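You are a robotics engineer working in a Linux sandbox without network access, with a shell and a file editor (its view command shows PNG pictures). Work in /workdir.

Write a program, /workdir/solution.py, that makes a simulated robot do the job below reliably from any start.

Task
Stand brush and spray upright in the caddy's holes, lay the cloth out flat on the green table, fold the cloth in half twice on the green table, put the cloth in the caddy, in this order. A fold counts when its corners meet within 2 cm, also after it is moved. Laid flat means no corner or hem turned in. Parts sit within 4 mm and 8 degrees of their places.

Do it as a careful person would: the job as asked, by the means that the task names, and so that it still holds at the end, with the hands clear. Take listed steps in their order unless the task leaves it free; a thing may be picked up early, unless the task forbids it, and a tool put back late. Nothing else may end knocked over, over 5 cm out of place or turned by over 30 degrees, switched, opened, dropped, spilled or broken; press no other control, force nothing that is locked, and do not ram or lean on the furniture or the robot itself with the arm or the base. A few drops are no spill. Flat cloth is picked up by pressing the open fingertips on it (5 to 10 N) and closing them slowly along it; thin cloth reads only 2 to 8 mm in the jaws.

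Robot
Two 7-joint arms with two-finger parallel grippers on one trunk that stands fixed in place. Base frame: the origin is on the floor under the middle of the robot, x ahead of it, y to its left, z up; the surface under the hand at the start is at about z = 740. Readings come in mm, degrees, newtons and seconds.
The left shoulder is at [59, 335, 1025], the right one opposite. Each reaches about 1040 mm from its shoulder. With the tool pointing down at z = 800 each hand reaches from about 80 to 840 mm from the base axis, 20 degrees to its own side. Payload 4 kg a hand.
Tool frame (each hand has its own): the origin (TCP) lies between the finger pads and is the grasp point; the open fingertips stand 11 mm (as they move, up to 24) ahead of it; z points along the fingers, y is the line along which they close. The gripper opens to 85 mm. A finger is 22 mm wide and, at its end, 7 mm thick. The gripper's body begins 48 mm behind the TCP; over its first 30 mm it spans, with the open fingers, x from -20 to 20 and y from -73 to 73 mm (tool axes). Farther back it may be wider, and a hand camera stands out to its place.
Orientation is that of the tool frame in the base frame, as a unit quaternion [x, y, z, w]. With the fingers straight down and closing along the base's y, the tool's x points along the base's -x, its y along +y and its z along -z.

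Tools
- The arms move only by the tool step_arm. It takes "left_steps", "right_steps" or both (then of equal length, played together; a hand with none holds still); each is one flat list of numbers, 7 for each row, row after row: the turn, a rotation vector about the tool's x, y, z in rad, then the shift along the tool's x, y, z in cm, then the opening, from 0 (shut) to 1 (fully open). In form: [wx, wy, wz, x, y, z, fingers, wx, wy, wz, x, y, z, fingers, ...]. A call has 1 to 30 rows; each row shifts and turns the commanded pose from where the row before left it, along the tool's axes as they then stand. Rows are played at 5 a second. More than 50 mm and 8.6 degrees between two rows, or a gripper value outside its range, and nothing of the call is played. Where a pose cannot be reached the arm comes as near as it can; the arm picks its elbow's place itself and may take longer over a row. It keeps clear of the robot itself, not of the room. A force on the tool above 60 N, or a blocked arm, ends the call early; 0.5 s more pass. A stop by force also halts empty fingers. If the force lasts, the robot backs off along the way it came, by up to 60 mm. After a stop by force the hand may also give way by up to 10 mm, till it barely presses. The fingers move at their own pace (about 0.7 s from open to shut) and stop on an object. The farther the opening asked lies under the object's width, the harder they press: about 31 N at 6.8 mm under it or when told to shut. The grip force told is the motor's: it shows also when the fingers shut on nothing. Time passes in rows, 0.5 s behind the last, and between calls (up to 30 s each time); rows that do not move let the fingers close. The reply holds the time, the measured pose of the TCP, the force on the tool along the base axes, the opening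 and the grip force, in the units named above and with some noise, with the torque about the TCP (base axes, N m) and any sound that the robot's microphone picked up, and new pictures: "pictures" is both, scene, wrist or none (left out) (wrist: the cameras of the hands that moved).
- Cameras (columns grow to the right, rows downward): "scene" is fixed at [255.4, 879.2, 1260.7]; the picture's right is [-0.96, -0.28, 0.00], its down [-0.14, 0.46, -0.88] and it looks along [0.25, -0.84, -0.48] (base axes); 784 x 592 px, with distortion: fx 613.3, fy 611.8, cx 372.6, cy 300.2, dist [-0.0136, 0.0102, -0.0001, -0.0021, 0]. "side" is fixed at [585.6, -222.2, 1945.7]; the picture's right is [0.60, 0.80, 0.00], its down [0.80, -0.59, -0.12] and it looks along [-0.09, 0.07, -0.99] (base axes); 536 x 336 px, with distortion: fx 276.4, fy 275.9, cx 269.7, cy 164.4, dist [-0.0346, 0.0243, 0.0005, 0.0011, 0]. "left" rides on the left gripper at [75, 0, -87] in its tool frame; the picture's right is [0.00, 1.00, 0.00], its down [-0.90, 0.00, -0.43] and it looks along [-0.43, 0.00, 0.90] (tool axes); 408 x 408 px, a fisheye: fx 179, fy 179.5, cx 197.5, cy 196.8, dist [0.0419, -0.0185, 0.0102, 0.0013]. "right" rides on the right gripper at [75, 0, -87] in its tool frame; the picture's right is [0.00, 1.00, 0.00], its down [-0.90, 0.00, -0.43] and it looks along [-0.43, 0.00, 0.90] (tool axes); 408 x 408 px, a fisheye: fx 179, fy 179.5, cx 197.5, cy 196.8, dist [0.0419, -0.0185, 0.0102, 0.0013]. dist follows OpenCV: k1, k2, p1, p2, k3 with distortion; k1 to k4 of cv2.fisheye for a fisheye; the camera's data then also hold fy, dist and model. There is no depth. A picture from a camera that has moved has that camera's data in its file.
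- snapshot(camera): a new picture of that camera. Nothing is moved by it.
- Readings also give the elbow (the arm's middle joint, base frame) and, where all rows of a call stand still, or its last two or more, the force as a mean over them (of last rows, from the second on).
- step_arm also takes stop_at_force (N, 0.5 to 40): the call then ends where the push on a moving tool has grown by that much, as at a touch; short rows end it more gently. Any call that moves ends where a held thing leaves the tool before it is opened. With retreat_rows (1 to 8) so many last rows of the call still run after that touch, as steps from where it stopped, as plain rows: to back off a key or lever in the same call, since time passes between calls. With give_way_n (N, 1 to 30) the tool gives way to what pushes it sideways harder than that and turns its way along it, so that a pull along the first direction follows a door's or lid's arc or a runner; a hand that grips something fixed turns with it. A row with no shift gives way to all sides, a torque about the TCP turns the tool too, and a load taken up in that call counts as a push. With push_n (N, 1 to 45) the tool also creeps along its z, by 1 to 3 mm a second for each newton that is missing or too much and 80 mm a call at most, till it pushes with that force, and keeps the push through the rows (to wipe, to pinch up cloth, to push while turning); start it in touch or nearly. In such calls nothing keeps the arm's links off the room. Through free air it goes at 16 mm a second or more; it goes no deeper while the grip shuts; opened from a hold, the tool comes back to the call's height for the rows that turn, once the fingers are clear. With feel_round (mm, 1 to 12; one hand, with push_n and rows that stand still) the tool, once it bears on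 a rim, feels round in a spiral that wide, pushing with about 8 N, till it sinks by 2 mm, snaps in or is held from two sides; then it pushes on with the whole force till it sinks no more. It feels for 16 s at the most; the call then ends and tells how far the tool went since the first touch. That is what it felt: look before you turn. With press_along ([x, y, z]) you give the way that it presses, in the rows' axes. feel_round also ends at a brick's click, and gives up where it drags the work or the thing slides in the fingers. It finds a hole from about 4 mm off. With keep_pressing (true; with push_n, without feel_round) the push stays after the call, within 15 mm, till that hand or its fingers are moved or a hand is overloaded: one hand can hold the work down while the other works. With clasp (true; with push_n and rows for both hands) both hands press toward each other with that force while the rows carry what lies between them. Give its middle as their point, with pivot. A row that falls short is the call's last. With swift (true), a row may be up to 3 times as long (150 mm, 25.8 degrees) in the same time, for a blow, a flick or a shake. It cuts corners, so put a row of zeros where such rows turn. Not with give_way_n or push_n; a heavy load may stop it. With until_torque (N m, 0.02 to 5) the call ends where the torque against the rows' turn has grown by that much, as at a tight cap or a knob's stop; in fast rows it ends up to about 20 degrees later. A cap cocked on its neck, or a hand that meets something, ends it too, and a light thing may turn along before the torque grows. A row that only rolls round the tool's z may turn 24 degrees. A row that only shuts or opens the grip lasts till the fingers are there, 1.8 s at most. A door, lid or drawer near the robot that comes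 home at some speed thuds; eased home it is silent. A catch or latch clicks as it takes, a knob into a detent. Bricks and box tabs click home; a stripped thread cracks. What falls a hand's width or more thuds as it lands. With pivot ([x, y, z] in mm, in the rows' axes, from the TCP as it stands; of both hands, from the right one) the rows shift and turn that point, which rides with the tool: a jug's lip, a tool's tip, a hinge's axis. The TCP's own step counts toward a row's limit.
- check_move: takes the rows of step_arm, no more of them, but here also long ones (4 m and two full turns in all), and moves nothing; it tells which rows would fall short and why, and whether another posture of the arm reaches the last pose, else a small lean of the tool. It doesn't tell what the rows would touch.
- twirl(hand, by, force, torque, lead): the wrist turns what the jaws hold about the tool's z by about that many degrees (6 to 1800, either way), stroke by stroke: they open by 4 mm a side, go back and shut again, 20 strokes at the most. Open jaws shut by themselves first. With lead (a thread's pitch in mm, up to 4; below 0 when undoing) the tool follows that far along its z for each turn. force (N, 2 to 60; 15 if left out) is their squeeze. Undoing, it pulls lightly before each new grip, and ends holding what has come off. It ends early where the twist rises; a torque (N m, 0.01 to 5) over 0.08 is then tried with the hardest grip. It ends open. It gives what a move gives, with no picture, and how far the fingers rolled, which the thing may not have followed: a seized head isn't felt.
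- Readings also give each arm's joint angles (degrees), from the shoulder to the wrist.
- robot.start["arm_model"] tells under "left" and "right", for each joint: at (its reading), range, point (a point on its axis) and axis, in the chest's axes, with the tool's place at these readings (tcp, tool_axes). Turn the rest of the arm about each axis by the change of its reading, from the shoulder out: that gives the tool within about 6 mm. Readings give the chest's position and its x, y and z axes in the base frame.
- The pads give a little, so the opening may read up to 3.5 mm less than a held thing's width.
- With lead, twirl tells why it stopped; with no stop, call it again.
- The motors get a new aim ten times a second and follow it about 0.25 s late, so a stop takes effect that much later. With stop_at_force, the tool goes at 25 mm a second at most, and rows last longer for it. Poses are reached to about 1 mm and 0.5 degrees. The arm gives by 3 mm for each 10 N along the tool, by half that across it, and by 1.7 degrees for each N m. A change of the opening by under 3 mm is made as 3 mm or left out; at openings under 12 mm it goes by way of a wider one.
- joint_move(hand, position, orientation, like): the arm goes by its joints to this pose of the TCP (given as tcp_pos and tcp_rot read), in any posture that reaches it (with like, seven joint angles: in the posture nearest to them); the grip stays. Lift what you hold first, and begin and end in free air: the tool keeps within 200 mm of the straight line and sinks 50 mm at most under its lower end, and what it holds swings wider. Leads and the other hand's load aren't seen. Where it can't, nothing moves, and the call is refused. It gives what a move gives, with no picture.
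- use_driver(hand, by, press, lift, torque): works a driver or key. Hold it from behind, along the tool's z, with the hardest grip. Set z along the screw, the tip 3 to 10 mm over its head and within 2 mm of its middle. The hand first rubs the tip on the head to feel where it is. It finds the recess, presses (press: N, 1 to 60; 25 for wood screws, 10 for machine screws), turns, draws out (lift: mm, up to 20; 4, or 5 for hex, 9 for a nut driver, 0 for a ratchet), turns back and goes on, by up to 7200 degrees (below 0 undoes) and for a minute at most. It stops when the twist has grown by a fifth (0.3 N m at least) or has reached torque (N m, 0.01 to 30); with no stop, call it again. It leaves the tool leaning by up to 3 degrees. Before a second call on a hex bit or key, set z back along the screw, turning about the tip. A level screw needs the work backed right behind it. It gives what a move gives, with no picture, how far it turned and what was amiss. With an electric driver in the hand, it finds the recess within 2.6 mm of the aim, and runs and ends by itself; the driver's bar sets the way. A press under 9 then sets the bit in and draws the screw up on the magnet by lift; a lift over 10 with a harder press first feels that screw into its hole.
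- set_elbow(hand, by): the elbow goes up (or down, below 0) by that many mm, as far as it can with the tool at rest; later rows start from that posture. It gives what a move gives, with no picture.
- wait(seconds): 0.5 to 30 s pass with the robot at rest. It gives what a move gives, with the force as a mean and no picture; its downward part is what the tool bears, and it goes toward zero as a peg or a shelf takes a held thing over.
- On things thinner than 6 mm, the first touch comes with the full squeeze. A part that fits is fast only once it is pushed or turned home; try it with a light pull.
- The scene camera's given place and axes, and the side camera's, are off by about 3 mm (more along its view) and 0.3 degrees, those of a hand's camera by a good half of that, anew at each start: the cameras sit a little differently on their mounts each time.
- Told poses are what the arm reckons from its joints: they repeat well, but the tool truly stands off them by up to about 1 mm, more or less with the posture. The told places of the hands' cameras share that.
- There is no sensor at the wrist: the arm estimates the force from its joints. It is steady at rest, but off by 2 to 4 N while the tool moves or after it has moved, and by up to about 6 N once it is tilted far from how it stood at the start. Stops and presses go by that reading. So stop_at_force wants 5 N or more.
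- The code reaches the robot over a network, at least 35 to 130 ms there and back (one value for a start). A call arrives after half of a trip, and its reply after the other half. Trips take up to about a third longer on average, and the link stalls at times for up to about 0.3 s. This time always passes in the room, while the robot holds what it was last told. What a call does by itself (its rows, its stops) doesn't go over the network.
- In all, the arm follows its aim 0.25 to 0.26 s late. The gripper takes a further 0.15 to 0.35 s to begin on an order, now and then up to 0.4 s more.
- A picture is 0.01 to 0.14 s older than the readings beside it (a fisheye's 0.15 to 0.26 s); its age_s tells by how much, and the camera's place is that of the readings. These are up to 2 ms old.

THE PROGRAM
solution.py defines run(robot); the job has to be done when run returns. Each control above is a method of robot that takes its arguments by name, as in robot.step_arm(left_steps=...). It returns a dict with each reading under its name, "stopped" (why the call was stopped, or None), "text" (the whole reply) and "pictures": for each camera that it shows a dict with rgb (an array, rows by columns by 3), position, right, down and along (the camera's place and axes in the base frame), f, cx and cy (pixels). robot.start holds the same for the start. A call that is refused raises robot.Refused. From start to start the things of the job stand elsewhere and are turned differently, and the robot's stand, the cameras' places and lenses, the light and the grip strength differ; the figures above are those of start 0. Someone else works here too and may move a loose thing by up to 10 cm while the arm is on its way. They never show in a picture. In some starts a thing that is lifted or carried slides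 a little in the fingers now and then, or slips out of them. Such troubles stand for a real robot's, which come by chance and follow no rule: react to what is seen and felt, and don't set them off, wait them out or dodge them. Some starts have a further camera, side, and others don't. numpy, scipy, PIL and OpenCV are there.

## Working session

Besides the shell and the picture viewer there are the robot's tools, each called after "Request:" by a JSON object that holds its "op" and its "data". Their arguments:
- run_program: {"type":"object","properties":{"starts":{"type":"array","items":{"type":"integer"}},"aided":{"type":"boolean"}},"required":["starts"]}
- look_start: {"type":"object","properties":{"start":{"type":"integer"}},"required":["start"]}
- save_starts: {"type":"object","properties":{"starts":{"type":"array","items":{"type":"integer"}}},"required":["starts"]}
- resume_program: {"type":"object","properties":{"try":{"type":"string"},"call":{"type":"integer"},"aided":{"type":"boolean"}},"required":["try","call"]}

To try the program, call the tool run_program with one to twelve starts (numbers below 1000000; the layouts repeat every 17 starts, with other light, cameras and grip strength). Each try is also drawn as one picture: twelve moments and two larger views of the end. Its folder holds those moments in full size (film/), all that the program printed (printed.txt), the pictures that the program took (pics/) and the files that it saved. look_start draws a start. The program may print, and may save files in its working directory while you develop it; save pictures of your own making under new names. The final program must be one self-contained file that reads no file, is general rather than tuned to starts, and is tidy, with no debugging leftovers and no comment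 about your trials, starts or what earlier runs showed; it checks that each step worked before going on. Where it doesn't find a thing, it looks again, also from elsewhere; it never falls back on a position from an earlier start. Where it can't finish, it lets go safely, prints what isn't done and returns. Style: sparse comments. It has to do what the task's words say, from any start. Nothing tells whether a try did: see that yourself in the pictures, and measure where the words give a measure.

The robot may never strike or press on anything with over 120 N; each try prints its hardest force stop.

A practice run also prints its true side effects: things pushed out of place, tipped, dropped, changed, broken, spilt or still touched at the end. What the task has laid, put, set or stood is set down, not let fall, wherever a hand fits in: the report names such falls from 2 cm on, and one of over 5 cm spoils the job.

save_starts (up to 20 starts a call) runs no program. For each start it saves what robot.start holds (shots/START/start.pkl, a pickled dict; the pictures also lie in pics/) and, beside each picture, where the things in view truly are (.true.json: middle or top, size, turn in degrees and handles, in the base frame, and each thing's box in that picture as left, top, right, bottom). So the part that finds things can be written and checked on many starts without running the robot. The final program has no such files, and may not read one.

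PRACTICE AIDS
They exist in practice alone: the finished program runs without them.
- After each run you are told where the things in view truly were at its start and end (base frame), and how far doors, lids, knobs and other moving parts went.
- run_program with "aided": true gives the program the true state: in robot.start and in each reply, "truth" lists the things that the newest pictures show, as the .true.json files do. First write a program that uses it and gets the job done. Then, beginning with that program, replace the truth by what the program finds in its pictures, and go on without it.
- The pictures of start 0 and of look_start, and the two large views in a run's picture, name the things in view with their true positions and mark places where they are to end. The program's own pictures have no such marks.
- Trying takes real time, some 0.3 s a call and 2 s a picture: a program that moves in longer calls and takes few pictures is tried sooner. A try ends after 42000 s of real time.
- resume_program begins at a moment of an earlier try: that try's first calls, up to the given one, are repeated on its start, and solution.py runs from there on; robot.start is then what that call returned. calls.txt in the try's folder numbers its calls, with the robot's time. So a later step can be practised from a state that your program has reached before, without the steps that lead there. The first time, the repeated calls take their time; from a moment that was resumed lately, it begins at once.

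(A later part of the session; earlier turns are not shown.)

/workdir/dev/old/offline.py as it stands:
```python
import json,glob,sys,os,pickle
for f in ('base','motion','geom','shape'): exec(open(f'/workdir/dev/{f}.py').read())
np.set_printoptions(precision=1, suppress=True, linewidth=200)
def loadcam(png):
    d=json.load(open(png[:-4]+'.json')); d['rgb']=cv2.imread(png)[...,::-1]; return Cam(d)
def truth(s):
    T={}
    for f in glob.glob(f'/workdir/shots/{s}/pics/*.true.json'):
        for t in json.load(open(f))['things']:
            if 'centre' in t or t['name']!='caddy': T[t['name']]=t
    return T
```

```bash
cd /workdir && cat dev/exbase.py dev/e3.py dev/e4.py dev/offline.py brief.py b2.py mont.py crop.py; nproc; free -g; ls runs | tail -30
```

```text
class Job(Arms, ClothWork):
    def __init__(self, robot, tb):
        super().__init__(robot)
        self.z = 740.0
        self.near, self.far, self.right, self.left = tb[0] - 345, tb[0] + 345, tb[1] - 440, tb[1] + 440
        self.box = (self.near - 40, self.far, self.right, self.left + 40)
        self.mid = max(0, tb[1] - 183 + 215)

    def reset(self, h):
        t = self.park(h)
        yaw = INWARD[h]
        like = [5 * OUT[h], 10, 0, 100, 0, 70, -90]
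        r = self.robot.joint_move(hand=h, position=t["p"].tolist(), orientation=Rot.from_matrix(pose_rot((yaw, 0, 0))).as_quat().tolist(), like=like)
        self.a[h] = vec(yaw, 0, 0)
        self.read(r)

    def true(self, tag):
        self.robot.snapshot(camera="scene")
        note(self, tag)

    def fold1(self, s, bias=6, way=1):
        pts, _ = s.quad()
        by = sorted(pts, key=lambda p: -p[1])
        M = {"left": (by[0] + by[1]) / 2, "right": (by[2] + by[3]) / 2}
        line = heading(M["left"] - M["right"])
        v = toward(line)
        u = -perp(v) * way
        span = norm(M["left"] - M["right"]) - 2 * 15
        c = (M["left"] + M["right"]) / 2 - u * bias
        yaws = {h: INWARD[h] + line - 90 for h in HANDS}
        self.pinch({h: (c + OUT[h] * v * span / 2, yaws[h]) for h in HANDS})
        span = norm(self.tip("left") - self.tip("right"))
        a = vec(self.fold_x, c[1]) - u * 190
        self.move(self.both(c, line, span, self.z + 175, yaws), self.both(a, line, span, self.z + 175, yaws),
                  *[self.both(a + u * d, line, span, self.z + z, yaws) for d, z in ((0, 155), (30, 130), (100, 75), (160, 25), (190, 6))], speed=130)
        self.let_go(HANDS, 25)
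        s = self.survey(a + u * 115)
        note(self, "folded1", s)
        return s

    def press_pinch(self, grips, W, push, n=None):
        """grips: h -> (xy, yaw, lean)"""
        at = lambda h, z, w=None: to(P(grips[h][0], z) - TIP * pose_rot(leaned(grips[h][1], grips[h][2]))[:, 2], leaned(grips[h][1], grips[h][2]), w)
        dz = {h: 11 * math.sin(math.radians(norm(grips[h][2]))) for h in grips}
        self.move({h: at(h, self.z + 55, W) for h in grips}, {**{h: at(h, self.z + 5 + dz[h]) for h in grips}, "speed": 160})
        steps = [W, W, *np.linspace(W, 7, n or round(W / 9) + 1)]
        self.move(*[{h: to(w=w) for h in grips} for w in steps], push_n=push)
        self.move({h: to(self.p[h] + UP * (1.4 + 0.3 * push)) for h in grips}, {h: to(w=0) for h in grips})

    def pair(self, c, line, span, z, lean, w=None):
        out = {}
        for h in HANDS:
            d = OUT[h] * toward(line)
            yaw = (INWARD[h] + line - 90) if abs(line - 90) < 45 else 180 + wrap(2 * line) / 2
            out[h] = tip_to(h, P(c + d * span / 2, z), yaw, w, -d * lean)
        return out

    def close_in(self, hands, W, push=7, last=9):
        steps = [W, *np.linspace(W, last, round(W / 10) + 1)]
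        self.move(*[{h: to(w=w) for h in hands} for w in steps], push_n=push)
        self.move({h: to(self.p[h] + UP * (1.4 + 0.3 * push)) for h in hands}, {h: to(w=0) for h in hands})

    def ridge_fold(self, tag, A, B, end, way, lean, half, inside=15, W=40, push=7):
        """A: left hand's hem point"""
        line = heading(A - B)
        c, span = (A + B) / 2, norm(A - B) - 2 * inside
        dz = 11 * math.sin(math.radians(lean))
        self.move(self.pair(c, line, span + 60, self.z + 120, lean, W), self.pair(c, line, span, self.z + 40, lean), {**self.pair(c, line, span, self.z + 5 + dz, lean), "speed": 160})
        self.close_in(HANDS, W, push)
        span = norm(self.tip("left") - self.tip("right"))
        u = perp(toward(line)) * way
        a = end - u * (half + 35)
        self.move(self.pair(c, line, span, self.z + half + 15, lean), self.pair(a, line, span, self.z + half + 15, lean), speed=130)
        self.look("left"); self.look("right")
        self.true(tag + "hang")
        self.move(*[self.pair(a + u * d, line, span, self.z + z, lean) for d, z in ((0, half), (30, half - 25), (100, 75), (half + 5, 25), (half + 35, 7))], speed=130)
        self.let_go(HANDS, 25)
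        s = self.survey(end - u * half / 2)
        note(self, tag, s)
        return s


def run(robot):
    robot = Spy(robot)
    self = job = Job(robot, (585, -90))
    s = Shape(Cam(robot.start["pictures"]["left"]), job.box, 741.5)
    job.reset("right")
    pts, _ = s.quad()
    by = sorted(pts, key=lambda p: p[0])
    near, far = (by[0] + by[1]) / 2, (by[2] + by[3]) / 2
    # left hand takes the far hem: line heading about 0
    s = job.ridge_fold("fold1", far, near, vec(520, 90), 1, 0, 155)
    pts, _ = s.quad()
    by = sorted(pts, key=lambda p: -p[1])
    s = job.ridge_fold("fold2", (by[0] + by[1]) / 2, (by[2] + by[3]) / 2, vec(400, 0), 1, 10, 155, inside=14)
    job.true("end")


def run(robot):
    robot = Spy(robot)
    self = job = Job(robot, (585, -90))
    N = int(_os.getcwd().split("/")[-1][:3])
    s = Shape(Cam(robot.start["pictures"]["left"]), job.box, 741.5)
    job.reset("right")
    pts, _ = s.quad()
    by = sorted(pts, key=lambda p: p[0])
    near, far = (by[0] + by[1]) / 2, (by[2] + by[3]) / 2
    s = job.ridge_fold("fold1", far, near, vec(520, 90), 1, 0, 155)
    h = "right"
    tests = [[(0.22, 70, 7, 10, 15), (0.8, 40, 20, 10, 15), (0.5, 85, 15, 0, 20)], [(0.22, 40, 7, 32, 12), (0.8, 60, 30, 0, 15), (0.5, 60, 3, 0, 15)]][N % 2]
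    self.move({"left": self.park("left")})
    for t, W, push, lean, inside in tests:
        pts, _ = s.quad()
        a, b = sorted(sorted(pts, key=lambda p: p[1])[:2], key=lambda p: p[0])
        v = unit(b - a); u = perp(v)
        g = a + (b - a) * t
        while not s.covers(g)[0]: g = g + u
        while s.covers(g)[0]: g = g - u
        g = g + u * inside
        yaw = heading(u)
        ang = leaned(yaw, u * lean)
        at = lambda z, w=None: to(P(g, self.z + z + 11 * math.sin(math.radians(lean))) - TIP * pose_rot(ang)[:, 2], ang, w)
        self.move({h: at(50, W)}, {h: at(4 - 12 * (W / 85) ** 3), "speed": 150})
        job.look(h); note(job, "before")
        job.close_in([h], W, push, 12)
        job.look(h); note(job, f"W{W}p{push}l{lean}")
        p = self.p[h].copy()
        self.move({h: to(p + UP * 45)})
        job.look(h); note(job, "lifted")
        self.move({h: to(p + UP * 2)}, {h: to(w=W)}, {"rows": 1}, {h: to(p + UP * 45)})
        s = job.view(h, vec(520, 10), 330, 135)
import json,glob,sys,os,pickle
for f in ('base','motion','geom','shape','see'): exec(open(f'/workdir/dev/{f}.py').read())
np.set_printoptions(precision=1, suppress=True, linewidth=200)
def loadcam(png):
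    d=json.load(open(png[:-4]+'.json')); d['rgb']=cv2.imread(png)[...,::-1]; return Cam(d)
def truth(s):
    T={}
    for f in glob.glob(f'/workdir/shots/{s}/pics/*.true.json'):
        for t in json.load(open(f))['things']:
            if 'centre' in t or t['name']!='caddy': T[t['name']]=t
    return T
def pic_of(d,call):
    snaps=[int(l.split()[0]) for l in open(d+'/calls.txt') if l.strip().endswith('snapshot')]
    pics=[p for p in sorted(glob.glob(d+'/pics/*.png'),key=lambda p:int(os.path.basename(p).split('_')[0])) if not os.path.basename(p).startswith('000')]
    return pics[snaps.index(call)]
import sys,re,glob
for f in sorted(glob.glob(f'/workdir/runs/{sys.argv[1]}_start*/log.txt'),key=lambda f:int(f.split('start')[1].split('/')[0])):
    k=f.split('start')[1].split('/')[0]
    if len(sys.argv)>2 and k not in sys.argv[2:]: continue
    out=[]; prev=''
    for l in open(f):
        l=l.rstrip()
        if l.startswith('=='):
            p=l.split(); out.append(f"\n  {p[1]}{p[2]}@{p[3][5:]}")
        elif l.startswith('  #'):
            if 'push_n' in prev or 'hang' in prev: out.append('w'+'/'.join(re.findall(r' w([\d.]+) g',l)))
            m=re.search(r'j\[[^\]]*\] ([a-zA-Z].*)$',l)
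            if m: out.append('!'+l.split()[0]+' '+m.group(1)[:110])
        elif l.startswith('     area'): out.append('a'+l.split()[1])
        elif l.startswith('   tips'): out.append('tips%d'%l.count('['))
        else: out.append(l.strip()[:110])
        prev=l
    print('##',k,' '.join(out))
import sys,re,glob
# brief of item logs
for f in sorted(glob.glob(f'/workdir/runs/{sys.argv[1]}_start*/log.txt'),key=lambda f:int(f.split('start')[1].split('/')[0])):
    k=f.split('start')[1].split('/')[0]
    if len(sys.argv)>2 and k not in sys.argv[2:]: continue
    out=[]
    for l in open(f):
        l=l.strip()
        if l.startswith('=='): out.append('\n   '+l.split()[2])
        elif l.startswith('#'):
            m=re.search(r'j\[[^\]]*\] ([a-zA-Z].*)$',l)
            if m and 'changed by as much' not in l and "'by': 200" not in l: out.append('!'+l.split()[0]+' '+m.group(1)[:130])
        elif l.startswith('hover'):
            v=re.findall(r'-?[\d.]+',l)
            out.append('hov' if len(v)==8 and abs(float(v[0])-float(v[2]))+abs(float(v[1])-float(v[3]))<12 else l)
        elif l.startswith('at grip'): out.append('at'+re.search(r'\] (-?[\d.]+) true',l).group(1))
        elif l.startswith('gripped'): pass
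        elif l.startswith('hole'): out.append('hole'+re.search(r'\] ([\d.]+ [\d.]+) true',l).group(1))
        elif l.startswith('table'): pass
        else: out.append(re.sub(r'\s+',' ',l)[:90])
    print('##',k,' | '.join(out))
import sys,glob
from PIL import Image, ImageDraw
# usage: mont.py out cols cellheight files...
out,cols,H=sys.argv[1],int(sys.argv[2]),int(sys.argv[3])
fs=sys.argv[4:]
ims=[]
for f in fs:
    im=Image.open(f).convert('RGB'); im=im.resize((int(im.width*H/im.height),H),Image.BICUBIC)
    ImageDraw.Draw(im).text((3,3),'/'.join(f.split('/')[-2:]).replace('.png',''),fill=(255,0,0)); ims.append(im)
rows=[ims[i:i+cols] for i in range(0,len(ims),cols)]
W=Image.new('RGB',(max(sum(i.width for i in r) for r in rows),H*len(rows)))
for j,r in enumerate(rows):
    x=0
    for im in r: W.paste(im,(x,j*H)); x+=im.width
W.save(out); print(W.size)
import sys, cv2, numpy as np
# usage: crop.py out cols size files...   crops plan views around the cloth
out, cols, S = sys.argv[1], int(sys.argv[2]), int(sys.argv[3])
ims=[]
for f in sys.argv[4:]:
    im=cv2.imread(f); g=im[...,::-1].astype(np.float32); s=g.sum(-1)+30
    b=(np.minimum((g[...,2]-g[...,1])/s,(g[...,2]-g[...,0])/s-0.04)>0.05).astype(np.uint8)
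    n,l,st,c=cv2.connectedComponentsWithStats(b)
    if n>1:
        k=1+np.argmax(st[1:,4]); x,y=st[k,0]+st[k,2]//2, st[k,1]+st[k,3]//2
    else: x,y=im.shape[1]//2,im.shape[0]//2
    im=cv2.copyMakeBorder(im,250,250,250,250,0)[y+15:y+485,x+15:x+485]
    im=cv2.resize(im,(S,S),interpolation=cv2.INTER_AREA)
    cv2.putText(im,f.split('start')[-1][:-4],(3,12),0,0.42,(0,0,255),1); ims.append(im)
while len(ims)%cols: ims.append(np.zeros_like(ims[0]))
cv2.imwrite(out,np.vstack([np.hstack(ims[i:i+cols]) for i in range(0,len(ims),cols)]))
print(len(ims))
2
               total        used        free      shared  buff/cache   available
Mem:               3           0           3           0           0           3
Swap:              0           0           0
008_start16
009_start16
010_start16
011_start16
012_start16
013_start0
013_start1
013_start10
013_start11
013_start2
013_start3
013_start4
013_start5
013_start6
013_start7
013_start8
013_start9
014_start0
014_start10
014_start12
014_start13
014_start14
014_start2
014_start3
014_start4
014_start5
014_start6
014_start7
014_start9
015_start9
```

View /workdir/start0/pics/000_scene.png

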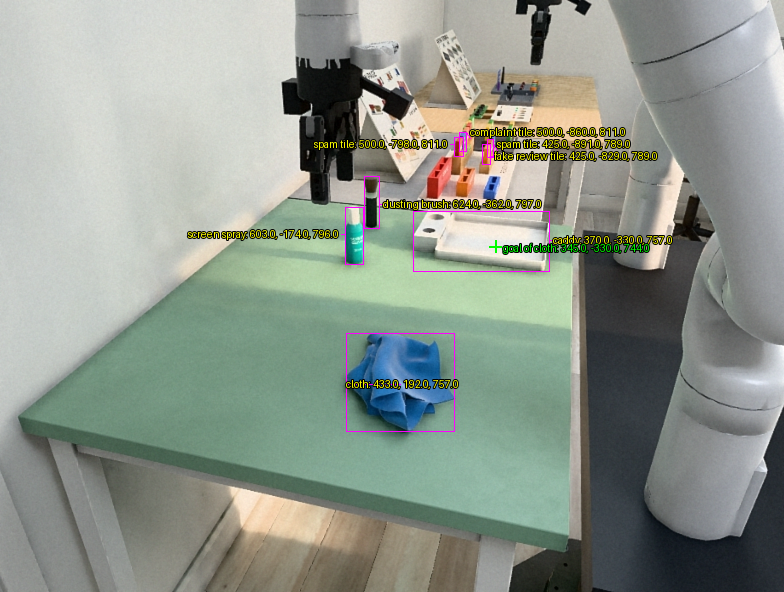

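```bash
cd /workdir && python3 brief.py 007 | cut -c1-330 | head -120
```

```text
## 2 flat? area 0.177 stray 23.0 [177.7 103.6 187.9  67.8] 
  01first@2 a0.177 w4.2 tips2 
  02hang@10 w2.3 tips1 
  03hang@17 w85.1 tips1 
  04hang@21 w85.1 tips1 
  05hang@25 w2.7 flat? area 0.214 stray 17.9 [114.1 129.1 184.7 107.9] 
  06first@29 a0.214 w7.2 tips4 
  07hang@37 w1.9 tips1 
  08hang@44 w2.7 tent span 344 got 363 
  09spread@51 a0.453 w1.9 !#56 stopped in row 4 (right hand): the force on the tool changed by as much as was asked; the commanded pose now l hem span 248 flat? area 0.928 stray 16.7 [304.5 268.  270.2 308.7] 
  10spread@60 a0.928 w2.3/0.0 w2.7 !#68 right hand out of reach, approached as far as the arm can: row 9 (row 9: joint 6, 7 at its end (1 is at the sh !#69 right hand out of reach, approached as far as the arm can: row 3 (row 3: joint 6, 7 at its end (1 is at the sh hem span 237 !#70 right hand out of reach, approached as far as
  11last@74 a0.625 TROUBLE the cloth does not lie flat end real 1890.58
## 4 flat? area 0.203 stray 38.4 [178.6  69.7 219.8  80.9] 
  01first@2 a0.203 w8.0 tips1 
  02hang@11 w2.0 tent span 296 got 315 
  03spread@18 a0.406 w2.0 hem span 280 flat? area 0.822 stray 28.7 [260.2 273.6 322.1 206.6] 
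  04first@27 a0.822 w2.4 tips1 
  05hang@35 w2.4 tent span 369 got 389 
  06tent@42 a0.457 tips1 
  07hang@47 w3.6 tent span 343 got 363 
  08tent@54 a0.411 tips1 
  09hang@59 w2.8 tent span 350 got 370 
  10tent@66 a0.428 flat? area 0.455 stray 108.6 [407.1  44.  404.9  44.1] 
  11first@69 a0.455 w2.8 tips1 
  12hang@77 w2.4 tent span 358 got 378 
  13tent@84 a0.400 tips1 
  14hang@89 w2.8 tent span 316 got 336 
  15tent@96 a0.365 tips1 
  16hang@101 w2.4 tent span 329 got 348 
  17tent@108 a0.420 flat? area 0.444 stray 108.1 [398.7  37.4 407.9  26.4] 
  18last@111 a0.444 TROUBLE the cloth does not lie flat end real 2860.09
## 5 flat? area 0.225 stray 23.8 [112.9 191.7  63.1 200.4] 
  01first@2 a0.225 w2.4 tips1 
  02hang@11 w85.2 tips1 
  03hang@15 w1.5 tips1 
  04hang@22 w2.4 tips1 
  05hang@29 w85.2 tips1 
  06hang@33 w85.2 tips1 
  07hang@37 w2.4 flat? area 0.220 stray 27.9 [172.3  75.2 185.2 115.1] 
  08first@43 a0.220 w3.2 tips2 
  09hang@51 w1.5 tips1 
  10hang@58 w1.5 tent span 335 got 354 
  11spread@65 a0.665 w2.4 hem span 280 flat? area 0.988 stray 15.7 [316.6 309.2 288.3 294.6] 
  12first@74 a0.988 w2.4 tips1 
  13hang@82 w2.0 tent span 364 got 381 
  14spread@89 a0.577 w2.0 hem span 280 flat? area 0.996 stray 8.4 [315.5 258.8 309.3 309.7] 
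  15last@98 a0.996 TROUBLE the cloth does not lie flat end real 2690.23
## 6 flat? area 0.174 stray 33.6 [179.2  64.5 151.8 102.3] 
  01first@2 a0.174 w6.4 tips1 
  02hang@11 w85.1 tips1 
  03hang@15 w85.1 tips1 
  04hang@19 w4.4 flat? area 0.174 stray 26.9 [151.8 100.5 129.1  64.3] 
  05first@23 a0.174 w9.9 tips1 
  06hang@31 w1.5 tent span 317 got 334 
  07tent@38 a0.556 tips1 
  08hang@43 w2.0 tent span 342 got 361 
  09tent@50 a0.499 tips1 
  10hang@55 w1.5 tent span 330 got 350 
  11tent@62 a0.499 flat? area 0.538 stray 74.2 [395.9  35.2 340.7 146.1] 
  12first@65 a0.538 w2.4 tips1 
  13hang@73 w3.3 tent span 360 got 380 
  14tent@80 a0.499 tips1 
  15hang@85 w2.9 tent span 326 got 346 
  16tent@92 a0.470 tips1 
  17hang@97 w2.9 tent span 339 got 358 
  18tent@104 a0.472 flat? area 0.453 stray 145.5 [432.7   0.  435.6   8.6] 
  19last@107 a0.453 TROUBLE the cloth does not lie flat end real 2574.69
## 7 flat? area 0.194 stray 27.7 [171.7  97.5 208.7  76.2] 
  01first@2 a0.194 w2.9 tips1 
  02hang@10 w1.6 tent span 331 got 350 
  03spread@17 a0.426 w1.9 !#22 stopped in row 4 (left hand): the force on the tool changed by as much as was asked; the commanded pose now li hem span 245 flat? area 0.518 stray 36.9 [ 89.1 334.4 265.2 312.6] 
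  04first@26 a0.518 w2.9 tips1 
  05hang@34 w1.9 !#37 stopped in row 5 (right hand): the force on the tool changed by as much as was asked; the commanded pose now l tent span 370 got 379 
  06spread@41 a0.419 w1.6 !#46 stopped in row 7 (left hand): the held thing left the tool; the commanded pose is now the measured one flat? area 0.373 stray 42.2 [288.9 134.  306.3  52.2] 
  07first@49 a0.373 w3.5 tips1 
  08hang@57 w1.9 tent span 320 got 338 
  09tent@64 a0.397 tips1 
  10hang@69 w1.9 tent span 323 got 341 
  11tent@76 a0.398 tips1 
  12hang@81 w2.4 !#84 stopped in row 4 (left hand): the force on the tool changed by as much as was asked; the commanded pose now li tent span 315 got 309 
  13tent@88 a0.423 flat? area 0.354 stray 113.5 [362.1  21.9 351.5  76.9] 
  14last@91 a0.354 TROUBLE the cloth does not lie flat end real 2255.26
## 8 flat? area 0.233 stray 42.7 [183.5 134.  240.7  84.5] 
  01first@4 a0.233 w1.7 tips1 
  02hang@12 w2.0 tent span 358 got 379 
  03tent@19 a0.486 tips1 
  04hang@24 w6.4 tent span 343 got 363 
  05tent@31 a0.660 tips1 
  06hang@36 w1.7 !#40 stopped in row 4 (left hand): the held thing left the tool; the commanded pose is now the measured one flat? area 0.234 stray 27.0 [186.9 109.8  94.7 167.7] 
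  07first@42 a0.234 w3.2 tips1 
  08hang@50 w1.7 tips2 
  09hang@57 w3.2 tips1 
  10hang@64 w85.3 tips1 
  11hang@68 w85.3 tips2 
  12hang@72 w3.5 flat? area 0.202 stray 28.1 [126.8  80.9 143.  140.2] 
  13first@76 a0.202 w5.2 tips1 
  14hang@84 w8.1 tips1 
  15hang@91 w85.3 tips1 
  16hang@95 w85.3 tips1 
  17hang@99 w2.3 flat? area 0.204 stray 35.9 [211.    8.1 219.7  91.7] 
  18last@103 a0.204 TROUBLE the cloth does not lie flat end real 2505.75
## 10 flat? area 0.196 stray 28.0 [184.3  66.1 166.4 118.1] 
  01first@2 a0.196 w8.1 !#6 stopped in row 4 (left hand): the held thing left the tool; the commanded pose is now the measured one flat? area 0.198 stray 28.4 [195.8  83.  180.1 107.6] 
  02first@11 a0.198 w2.7 tips1 
  03hang@19 w2.4 tent span 317 got 337 
  04spread@26 a0.407 w2.4 !#31 stopped in row 6 (right hand): the force on the tool changed by as much as was asked; the commanded pose now l hem span 256 flat? area 0.991 stray 13.4 [303.2 289.7 307.9 287.4] 
  05spread@35 a0.991 w2.7/2.1 !#40 stopped in row 5 (left hand): the force on the tool changed by as much as was asked; the commanded pose now li hem span 255 flat? area 0.994 stray 38.2 [300.9 306.  303.5 262.2] 
  06last@44 a0.994 TROUBLE the cloth does not lie flat end real 963.51
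## 13 flat? area 0.193 stray 38.5 [187.7  51.8 181.2  76.7] 
  01first@2 a0.193 w6.0 
  02hang@8 w85.2 
  03hang@10 w85.2 
  04hang@12 w5.6 flat? area 0.154 stray 37.6 [154.8  90.8 156.1  11.8] 
  05first@16 a0.154 w7.2 tips1 
  06hang@24 w2.4 tips1 
  07hang@31 w85.2 tips1 
  08hang@35 w85.2 tips1 
  09hang@39 w2.4 flat? area 0.230 stray 28.2 [170.3 110.  190.2  71.4] 
  10first@43 a0.230 w3.6 tips2 
  11hang@51 w2.0 tips1 
```

```bash
cd /workdir && cat dev/t6.py | head -110; ls runs/007_start16; cat runs/011_start16/log.txt | cut -c1-260 | head -60
```

```text
class Job(Arms, ClothWork):
    def __init__(self, robot):
        super().__init__(robot)
        tb = TABLE or T(robot.start, "green table")["top"]
        self.z = 740.0
        self.near, self.far, self.right, self.left = tb[0] - 345, tb[0] + 345, tb[1] - 440, tb[1] + 440
        self.box = (self.near - 40, self.far, self.right, self.left + 40)
        self.mid = max(0, tb[1] - 183 + 215)

    def fold1(self, s, variant, tilt):
        pts, _ = s.quad()
        far = sorted(pts, key=lambda p: p[0])
        src = dict(zip(HANDS, sorted(far[2:], key=lambda p: -p[1])))
        dst = dict(zip(HANDS, sorted(far[:2], key=lambda p: -p[1])))
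        u = unit(sum(dst[h] - src[h] for h in HANDS))
        grips, ends = {}, {}
        for h in HANDS:
            v = unit(src[other(h)] - src[h])
            if variant == 0:
                a, c, back, body = 23, 23, 45, heading(u + v)
            elif variant == 1:
                a, c, back, body = 27, 14, 42, heading(v)
            else:
                a, c, back, body = 13, 27, 32, heading(u)
            g = src[h] + u * a + v * c
            ends[h] = dst[h] - u * back + v * c
            grips[h] = (g, pick_yaw(h, g, body, then=(ends[h], 0)))
        note(self, "fold1", s, grips.values())
        if not self.pinch(grips):
            log("pinch failed")
        legs = []
        for t, z, k in ((0.1, 45, 0), (0.4, 105, 0.2), (0.6, 105, 0.6), (0.9, 45, 1), (1, 7 + tilt / 6, 1)):
            legs.append({h: tip_to(h, P(grips[h][0] + (ends[h] - grips[h][0]) * t, self.z + z), grips[h][1], lean=-u * tilt * k) for h in HANDS})
        self.move(*legs, speed=140)
        self.robot.snapshot(camera="scene"); self.robot.snapshot(camera="left")
        note(self, "held")
        self.move({h: to(w=30) for h in HANDS}, {"rows": 1}, {h: to(self.p[h] - self.R[h][:, 2] * 40 + UP * 20) for h in HANDS}, speed=100)
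        s = self.survey(sum(dst.values()) / 2 - u * 75)
        note(self, "folded1", s)
        c = np.array(self.robot.cloth["own_corners"])[:, :2]
        log("FOLD1 variant", variant, "tilt", tilt, *[f"{h} {[np.round([(p - dst[h]) @ u, (p - dst[h]) @ unit(dst[other(h)] - dst[h])]).tolist() for p in c if norm(p - dst[h]) < 100]}" for h in HANDS])
        return s

    def fold2(self, s, variant):
        pts, _ = s.quad()
        by = sorted(pts, key=lambda p: -p[1])
        src, dst = (by[0] + by[1]) / 2, (by[2] + by[3]) / 2
        u, h = unit(dst - src), "left"
        yaw = pick_yaw(h, src, heading(perp(u)), then=(dst, 0))
        if variant == 0:
            g, back = src + u * 29, 45
            note(self, "fold2", s, [(g, yaw)])
            self.pinch({h: (g, yaw)})
        elif variant == 1:
            yaw = pick_yaw(h, src, heading(u), then=(dst, 0))
            g, back = src + u * 13, 32
            note(self, "fold2", s, [(g, yaw)])
            self.pinch({h: (g, yaw)})
        else:
            W, inner = (52, 44) if variant == 2 else (44, 32)
            pose = lambda w, dz=0: to(P(src + u * (inner - w / 2), self.z + TIP + dz), leaned(yaw, u * math.degrees(math.atan(2.8 / (w + 7)))), w)
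            def at(w, z):
                t = pose(w)
                tip = P(src + u * (inner - w / 2), z)
                return to(tip - TIP * pose_rot(t["a"])[:, 2], t["a"], w)
            note(self, "fold2", s, [(src + u * (inner - W / 2), yaw)])
            self.move({h: at(W, self.z + 60)}, {h: at(W, self.z + 4), "speed": 150})
            z = self.tip(h)[2]
            self.move({h: at(W, z), "rows": 2}, *[{h: at(w, z)} for w in np.linspace(W, 10, 5)[1:]], push_n=7)
            self.look(h)
            self.move({h: to(self.p[h] + UP * 3.5)}, {h: to(w=0)})
            g, back = self.tip(h)[:2], inner
        end = dst - u * back
        path = [{h: tip_to(h, P(g + (end - g) * t, self.z + z), yaw)} for t, z in ((0.1, 45), (0.4, 105), (0.6, 105), (0.9, 50), (1, 14))]
        self.move(*path[:2], speed=140)
        self.robot.snapshot(camera="scene"); self.look(h)
        note(self, "lifted")
        self.move(*path[2:], speed=140)
        self.look(h)
        self.let_go([h])
        s = self.survey(dst - u * 75)
        note(self, "folded2", s)
        log("FOLD2 variant", variant)


TABLE = None


def run(robot):
    robot = Spy(robot)
    job = Job(robot)
    i = [2, 4, 5, 6, 7, 8, 10, 13, 14, 16, 19, 21].index(K)
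    try:
        s = job.flatten(vec(*robot.cloth["centre"][:2]), 3)
        s = job.fold1(s, i % 3, (i // 3 % 2) * 28)
        job.fold2(s, i % 4)
    except Trouble as e:
        log("TROUBLE", e)
    log("end real", _time.time() - _T0)
01_first.png
02_hang.png
03_spread.png
04_spread.png
05_spread.png
06_flat.png
07_fold1.png
09_folded1.png
10_fold2.png
12_folded2.png
calls.txt
film
film.png
log.txt
pics
printed.txt
solution.py
  #1 t=118.5 {'hand': 'right', 'position': [400.0, -330.0, 1030.0], 'orientation': [-0.7071067811859922, 0.7071067811871029, 0.0, 0.0], 'like': [-5, 10, 0, 100, 0, 70, -90]} | r [399.7, -330.3, 1030.3] F[0.4, 0.4, 1.0] w30.2 g0.0 j[-3, 6, -3, 103, 0, 71, -90]
  #2 t=122.5  | l [685.9, 7.8, 769.0] F[-1.2, 0.9, -1.1] w40.3 g0.1 j[25, 72, -10, 33, 10, 75, -30] | r [407.8, 13.1, 768.7] F[-0.2, 0.4, 1.3] w40.3 g0.0 j[31, 47, -21, 96, 23, 41, -65]
  #3 t=134.9 {'push_n': 7} | l [687.3, 6.9, 765.6] F[-0.7, 1.7, 7.8] w8.3 g2.3 j[25, 72, -10, 32, 10, 75, -30] | r [408.6, 13.8, 766.2] F[0.0, 0.7, 5.7] w7.6 g0.4 j[31, 47, -21, 97, 23, 40, -65]
  #4 t=137.0  | l [687.1, 7.1, 765.6] F[-0.2, 0.3, 4.3] w2.5 g44.9 j[25, 73, -10, 32, 10, 76, -29] | r [407.8, 12.8, 766.2] F[0.4, 0.1, 1.7] w2.5 g30.3 j[31, 47, -21, 97, 23, 40, -65]
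  #5 t=140.8  | l [650.5, -99.5, 929.9] F[-0.6, 1.2, -2.2] w2.5 g44.5 j[33, 58, -9, 36, 9, 75, -38] | r [377.2, -95.7, 934.9] F[1.7, 1.0, -0.1] w2.5 g30.3 j[16, 22, -28, 105, 12, 57, -50]
== 01 fold1hang call=8 t=140.8 real=280 true [[673, -98, 763], [359, -107, 765], [353, -71, 769], [666, -85, 765]] top 923.0 open 0.12
  #9 t=145.0  | l [659.9, 87.3, 770.8] F[-0.5, 1.9, 0.6] w2.5 g45.1 j[18, 62, -10, 56, 10, 62, -26] | r [380.2, 92.3, 771.7] F[0.0, -0.1, 3.6] w2.5 g31.0 j[41, 50, -20, 88, 21, 46, -70]
  #10 t=147.8  | l [660.0, 87.6, 830.9] F[-0.4, -0.7, -2.4] w25.2 g0.0 j[18, 58, -11, 54, 10, 69, -26] | r [379.5, 92.4, 830.8] F[0.5, 0.5, 0.2] w25.2 g0.0 j[40, 45, -22, 86, 19, 53, -68]
  #11 t=150.7  | l [437.7, 12.7, 1072.3] F[-0.4, 1.2, -3.6] w85.3 g0.2 j[32, 26, -13, 69, 6, 85, -44] | r [398.7, -331.3, 1030.3] F[1.0, 1.1, 0.3] w25.2 g0.0 j[-4, 6, -4, 104, 0, 71, -60]
== 02 fold1 call=12 t=150.7 real=373 true [[675, -58, 751], [361, -55, 744], [354, -43, 741], [670, -52, 741]] top 757.0 open 0.5
     area 0.547 whole True [[675.1 -59.3] a81 r[145, 309] b1.8 w0.75] [[674.8  96.4] a86 r[309, 101] b1.1 w0.97] [[360.7 104.4] a91 r[149, 309] b1.2 w0.98]
  #13 t=153.4  | l [399.5, 330.8, 1031.4] F[-1.6, -0.5, -1.7] w85.3 g0.1 j[6, 6, 7, 103, 0, 71, -59]
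  #14 t=156.0  | r [429.9, -56.1, 768.9] F[-1.6, 1.5, 1.5] w38.5 g0.2 j[-5, 48, -30, 118, -47, 12, -60]
== 03 before call=15 t=156.0 real=396 true [[675, -58, 751], [361, -55, 744], [354, -43, 741], [670, -52, 741]] top 757.0 open 0.5
  #16 t=158.6 {'push_n': 7} | r [431.3, -52.9, 768.2] F[-1.1, 0.3, 10.6] w9.7 g0.6 j[-5, 49, -31, 118, -47, 10, -60]
  #17 t=164.5  | r [430.0, -53.5, 768.6] F[-1.9, 1.0, 1.1] w2.5 g14.9 j[-4, 48, -30, 118, -47, 11, -60]
== 04 W40p7l32 call=18 t=164.5 real=501 true [[661, -70, 751], [382, -60, 750], [351, -42, 741], [657, -63, 741]] top 755.0 open 0.49
  #19 t=165.4  | r [429.7, -53.1, 813.4] F[-0.4, 1.0, 1.0] w2.5 g15.2 j[-1, 40, -26, 118, -46, 20, -66]
== 05 lifted call=20 t=165.4 real=512 true [[658, -72, 750], [416, -57, 742], [348, -42, 741], [657, -63, 741]] top 800.0 open 0.49
  #21 t=167.5  | r [431.0, -53.9, 813.9] F[-1.7, 0.9, 1.1] w40.3 g0.0 j[-1, 40, -25, 118, -47, 20, -65]
  #22 t=169.7  | r [463.7, 66.1, 982.7] F[0.6, -0.3, 0.9] w85.0 g0.0 j[44, 38, -1, 64, 1, 79, -90]
  #24 t=172.4  | r [597.8, -51.3, 763.8] F[0.3, 0.3, 1.4] w60.5 g0.0 j[32, 56, 10, 70, -10, 54, -117]
== 06 before call=25 t=172.4 real=552 true [[657, -71, 749], [373, -61, 746], [344, -39, 741], [657, -62, 741]] top 755.0 open 0.5
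  #26 t=177.8 {'push_n': 30} | r [605.6, -47.1, 766.2] F[-4.2, -2.3, 43.5] w13.3 g4.1 j[32, 56, 10, 70, -11, 53, -117]
  #27 t=183.6  | r [605.2, -47.7, 766.6] F[0.2, -0.9, 29.8] w4.0 g7.9 j[32, 56, 10, 70, -11, 54, -116]
== 07 W60p30l0 call=28 t=183.6 real=731 true [[627, -70, 750], [406, -83, 746], [375, -64, 741], [628, -67, 741]] top 767.0 open 0.46
  #29 t=184.5  | r [598.3, -50.6, 788.4] F[0.1, -0.6, -1.6] w4.0 g7.6 j[33, 55, 11, 69, -10, 57, -117]
== 08 lifted call=30 t=184.5 real=742 true [[618, -78, 753], [403, -82, 747], [373, -63, 741], [630, -72, 741]] top 789.0 open 0.46
  #31 t=186.9  | r [605.9, -47.9, 813.1] F[0.0, 0.4, 0.9] w60.5 g0.1 j[33, 54, 11, 66, -10, 62, -117]
  #32 t=188.9  | r [463.9, 66.1, 984.0] F[0.6, 0.1, 1.0] w85.3 g0.0 j[45, 38, 0, 64, 0, 78, -89]
  #34 t=191.4  | r [520.6, -54.0, 762.6] F[0.9, 1.0, 1.3] w60.8 g0.0 j[36, 49, 9, 87, -10, 44, -113]
== 09 before call=35 t=191.4 real=778 true [[649, -76, 746], [404, -82, 746], [373, -63, 741], [666, -66, 741]] top 769.0 open 0.48
  #36 t=194.6 {'push_n': 3} | r [521.5, -53.2, 767.2] F[0.1, 0.7, 4.2] w10.8 g0.0 j[36, 49, 9, 87, -10, 45, -113]
  #37 t=196.8  | r [520.7, -54.1, 767.7] F[0.3, 0.6, 1.7] w4.0 g45.2 j[36, 49, 9, 87, -10, 45, -113]
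== 10 W60p3l0 call=38 t=196.8 real=841 true [[642, -85, 747], [446, -101, 745], [410, -90, 741], [659, -75, 742]] top 768.0 open 0.45
  #39 t=197.7  | r [520.9, -54.6, 812.7] F[0.1, 0.6, -0.8] w4.0 g44.6 j[36, 45, 10, 86, -10, 51, -113]
== 11 lifted call=40 t=197.7 real=855 true [[619, -96, 747], [473, -109, 744], [436, -105, 741], [637, -87, 742]] top 812.0 open 0.41
  #41 t=200.8  | r [520.2, -53.7, 811.7] F[0.1, 1.0, 1.5] w60.1 g0.1 j[37, 45, 10, 86, -10, 50, -113]
  #42 t=202.7  | r [464.2, 66.6, 983.4] F[-0.2, 0.5, 0.2] w85.3 g0.1 j[45, 38, 1, 64, 0, 78, -89]
```

```bash
cd /workdir && python3 crop.py /tmp/a.png 6 300 $(ls runs/007_start*/*_spread.png runs/007_start*/*_tent.png | head -36)
```

```text
36
```

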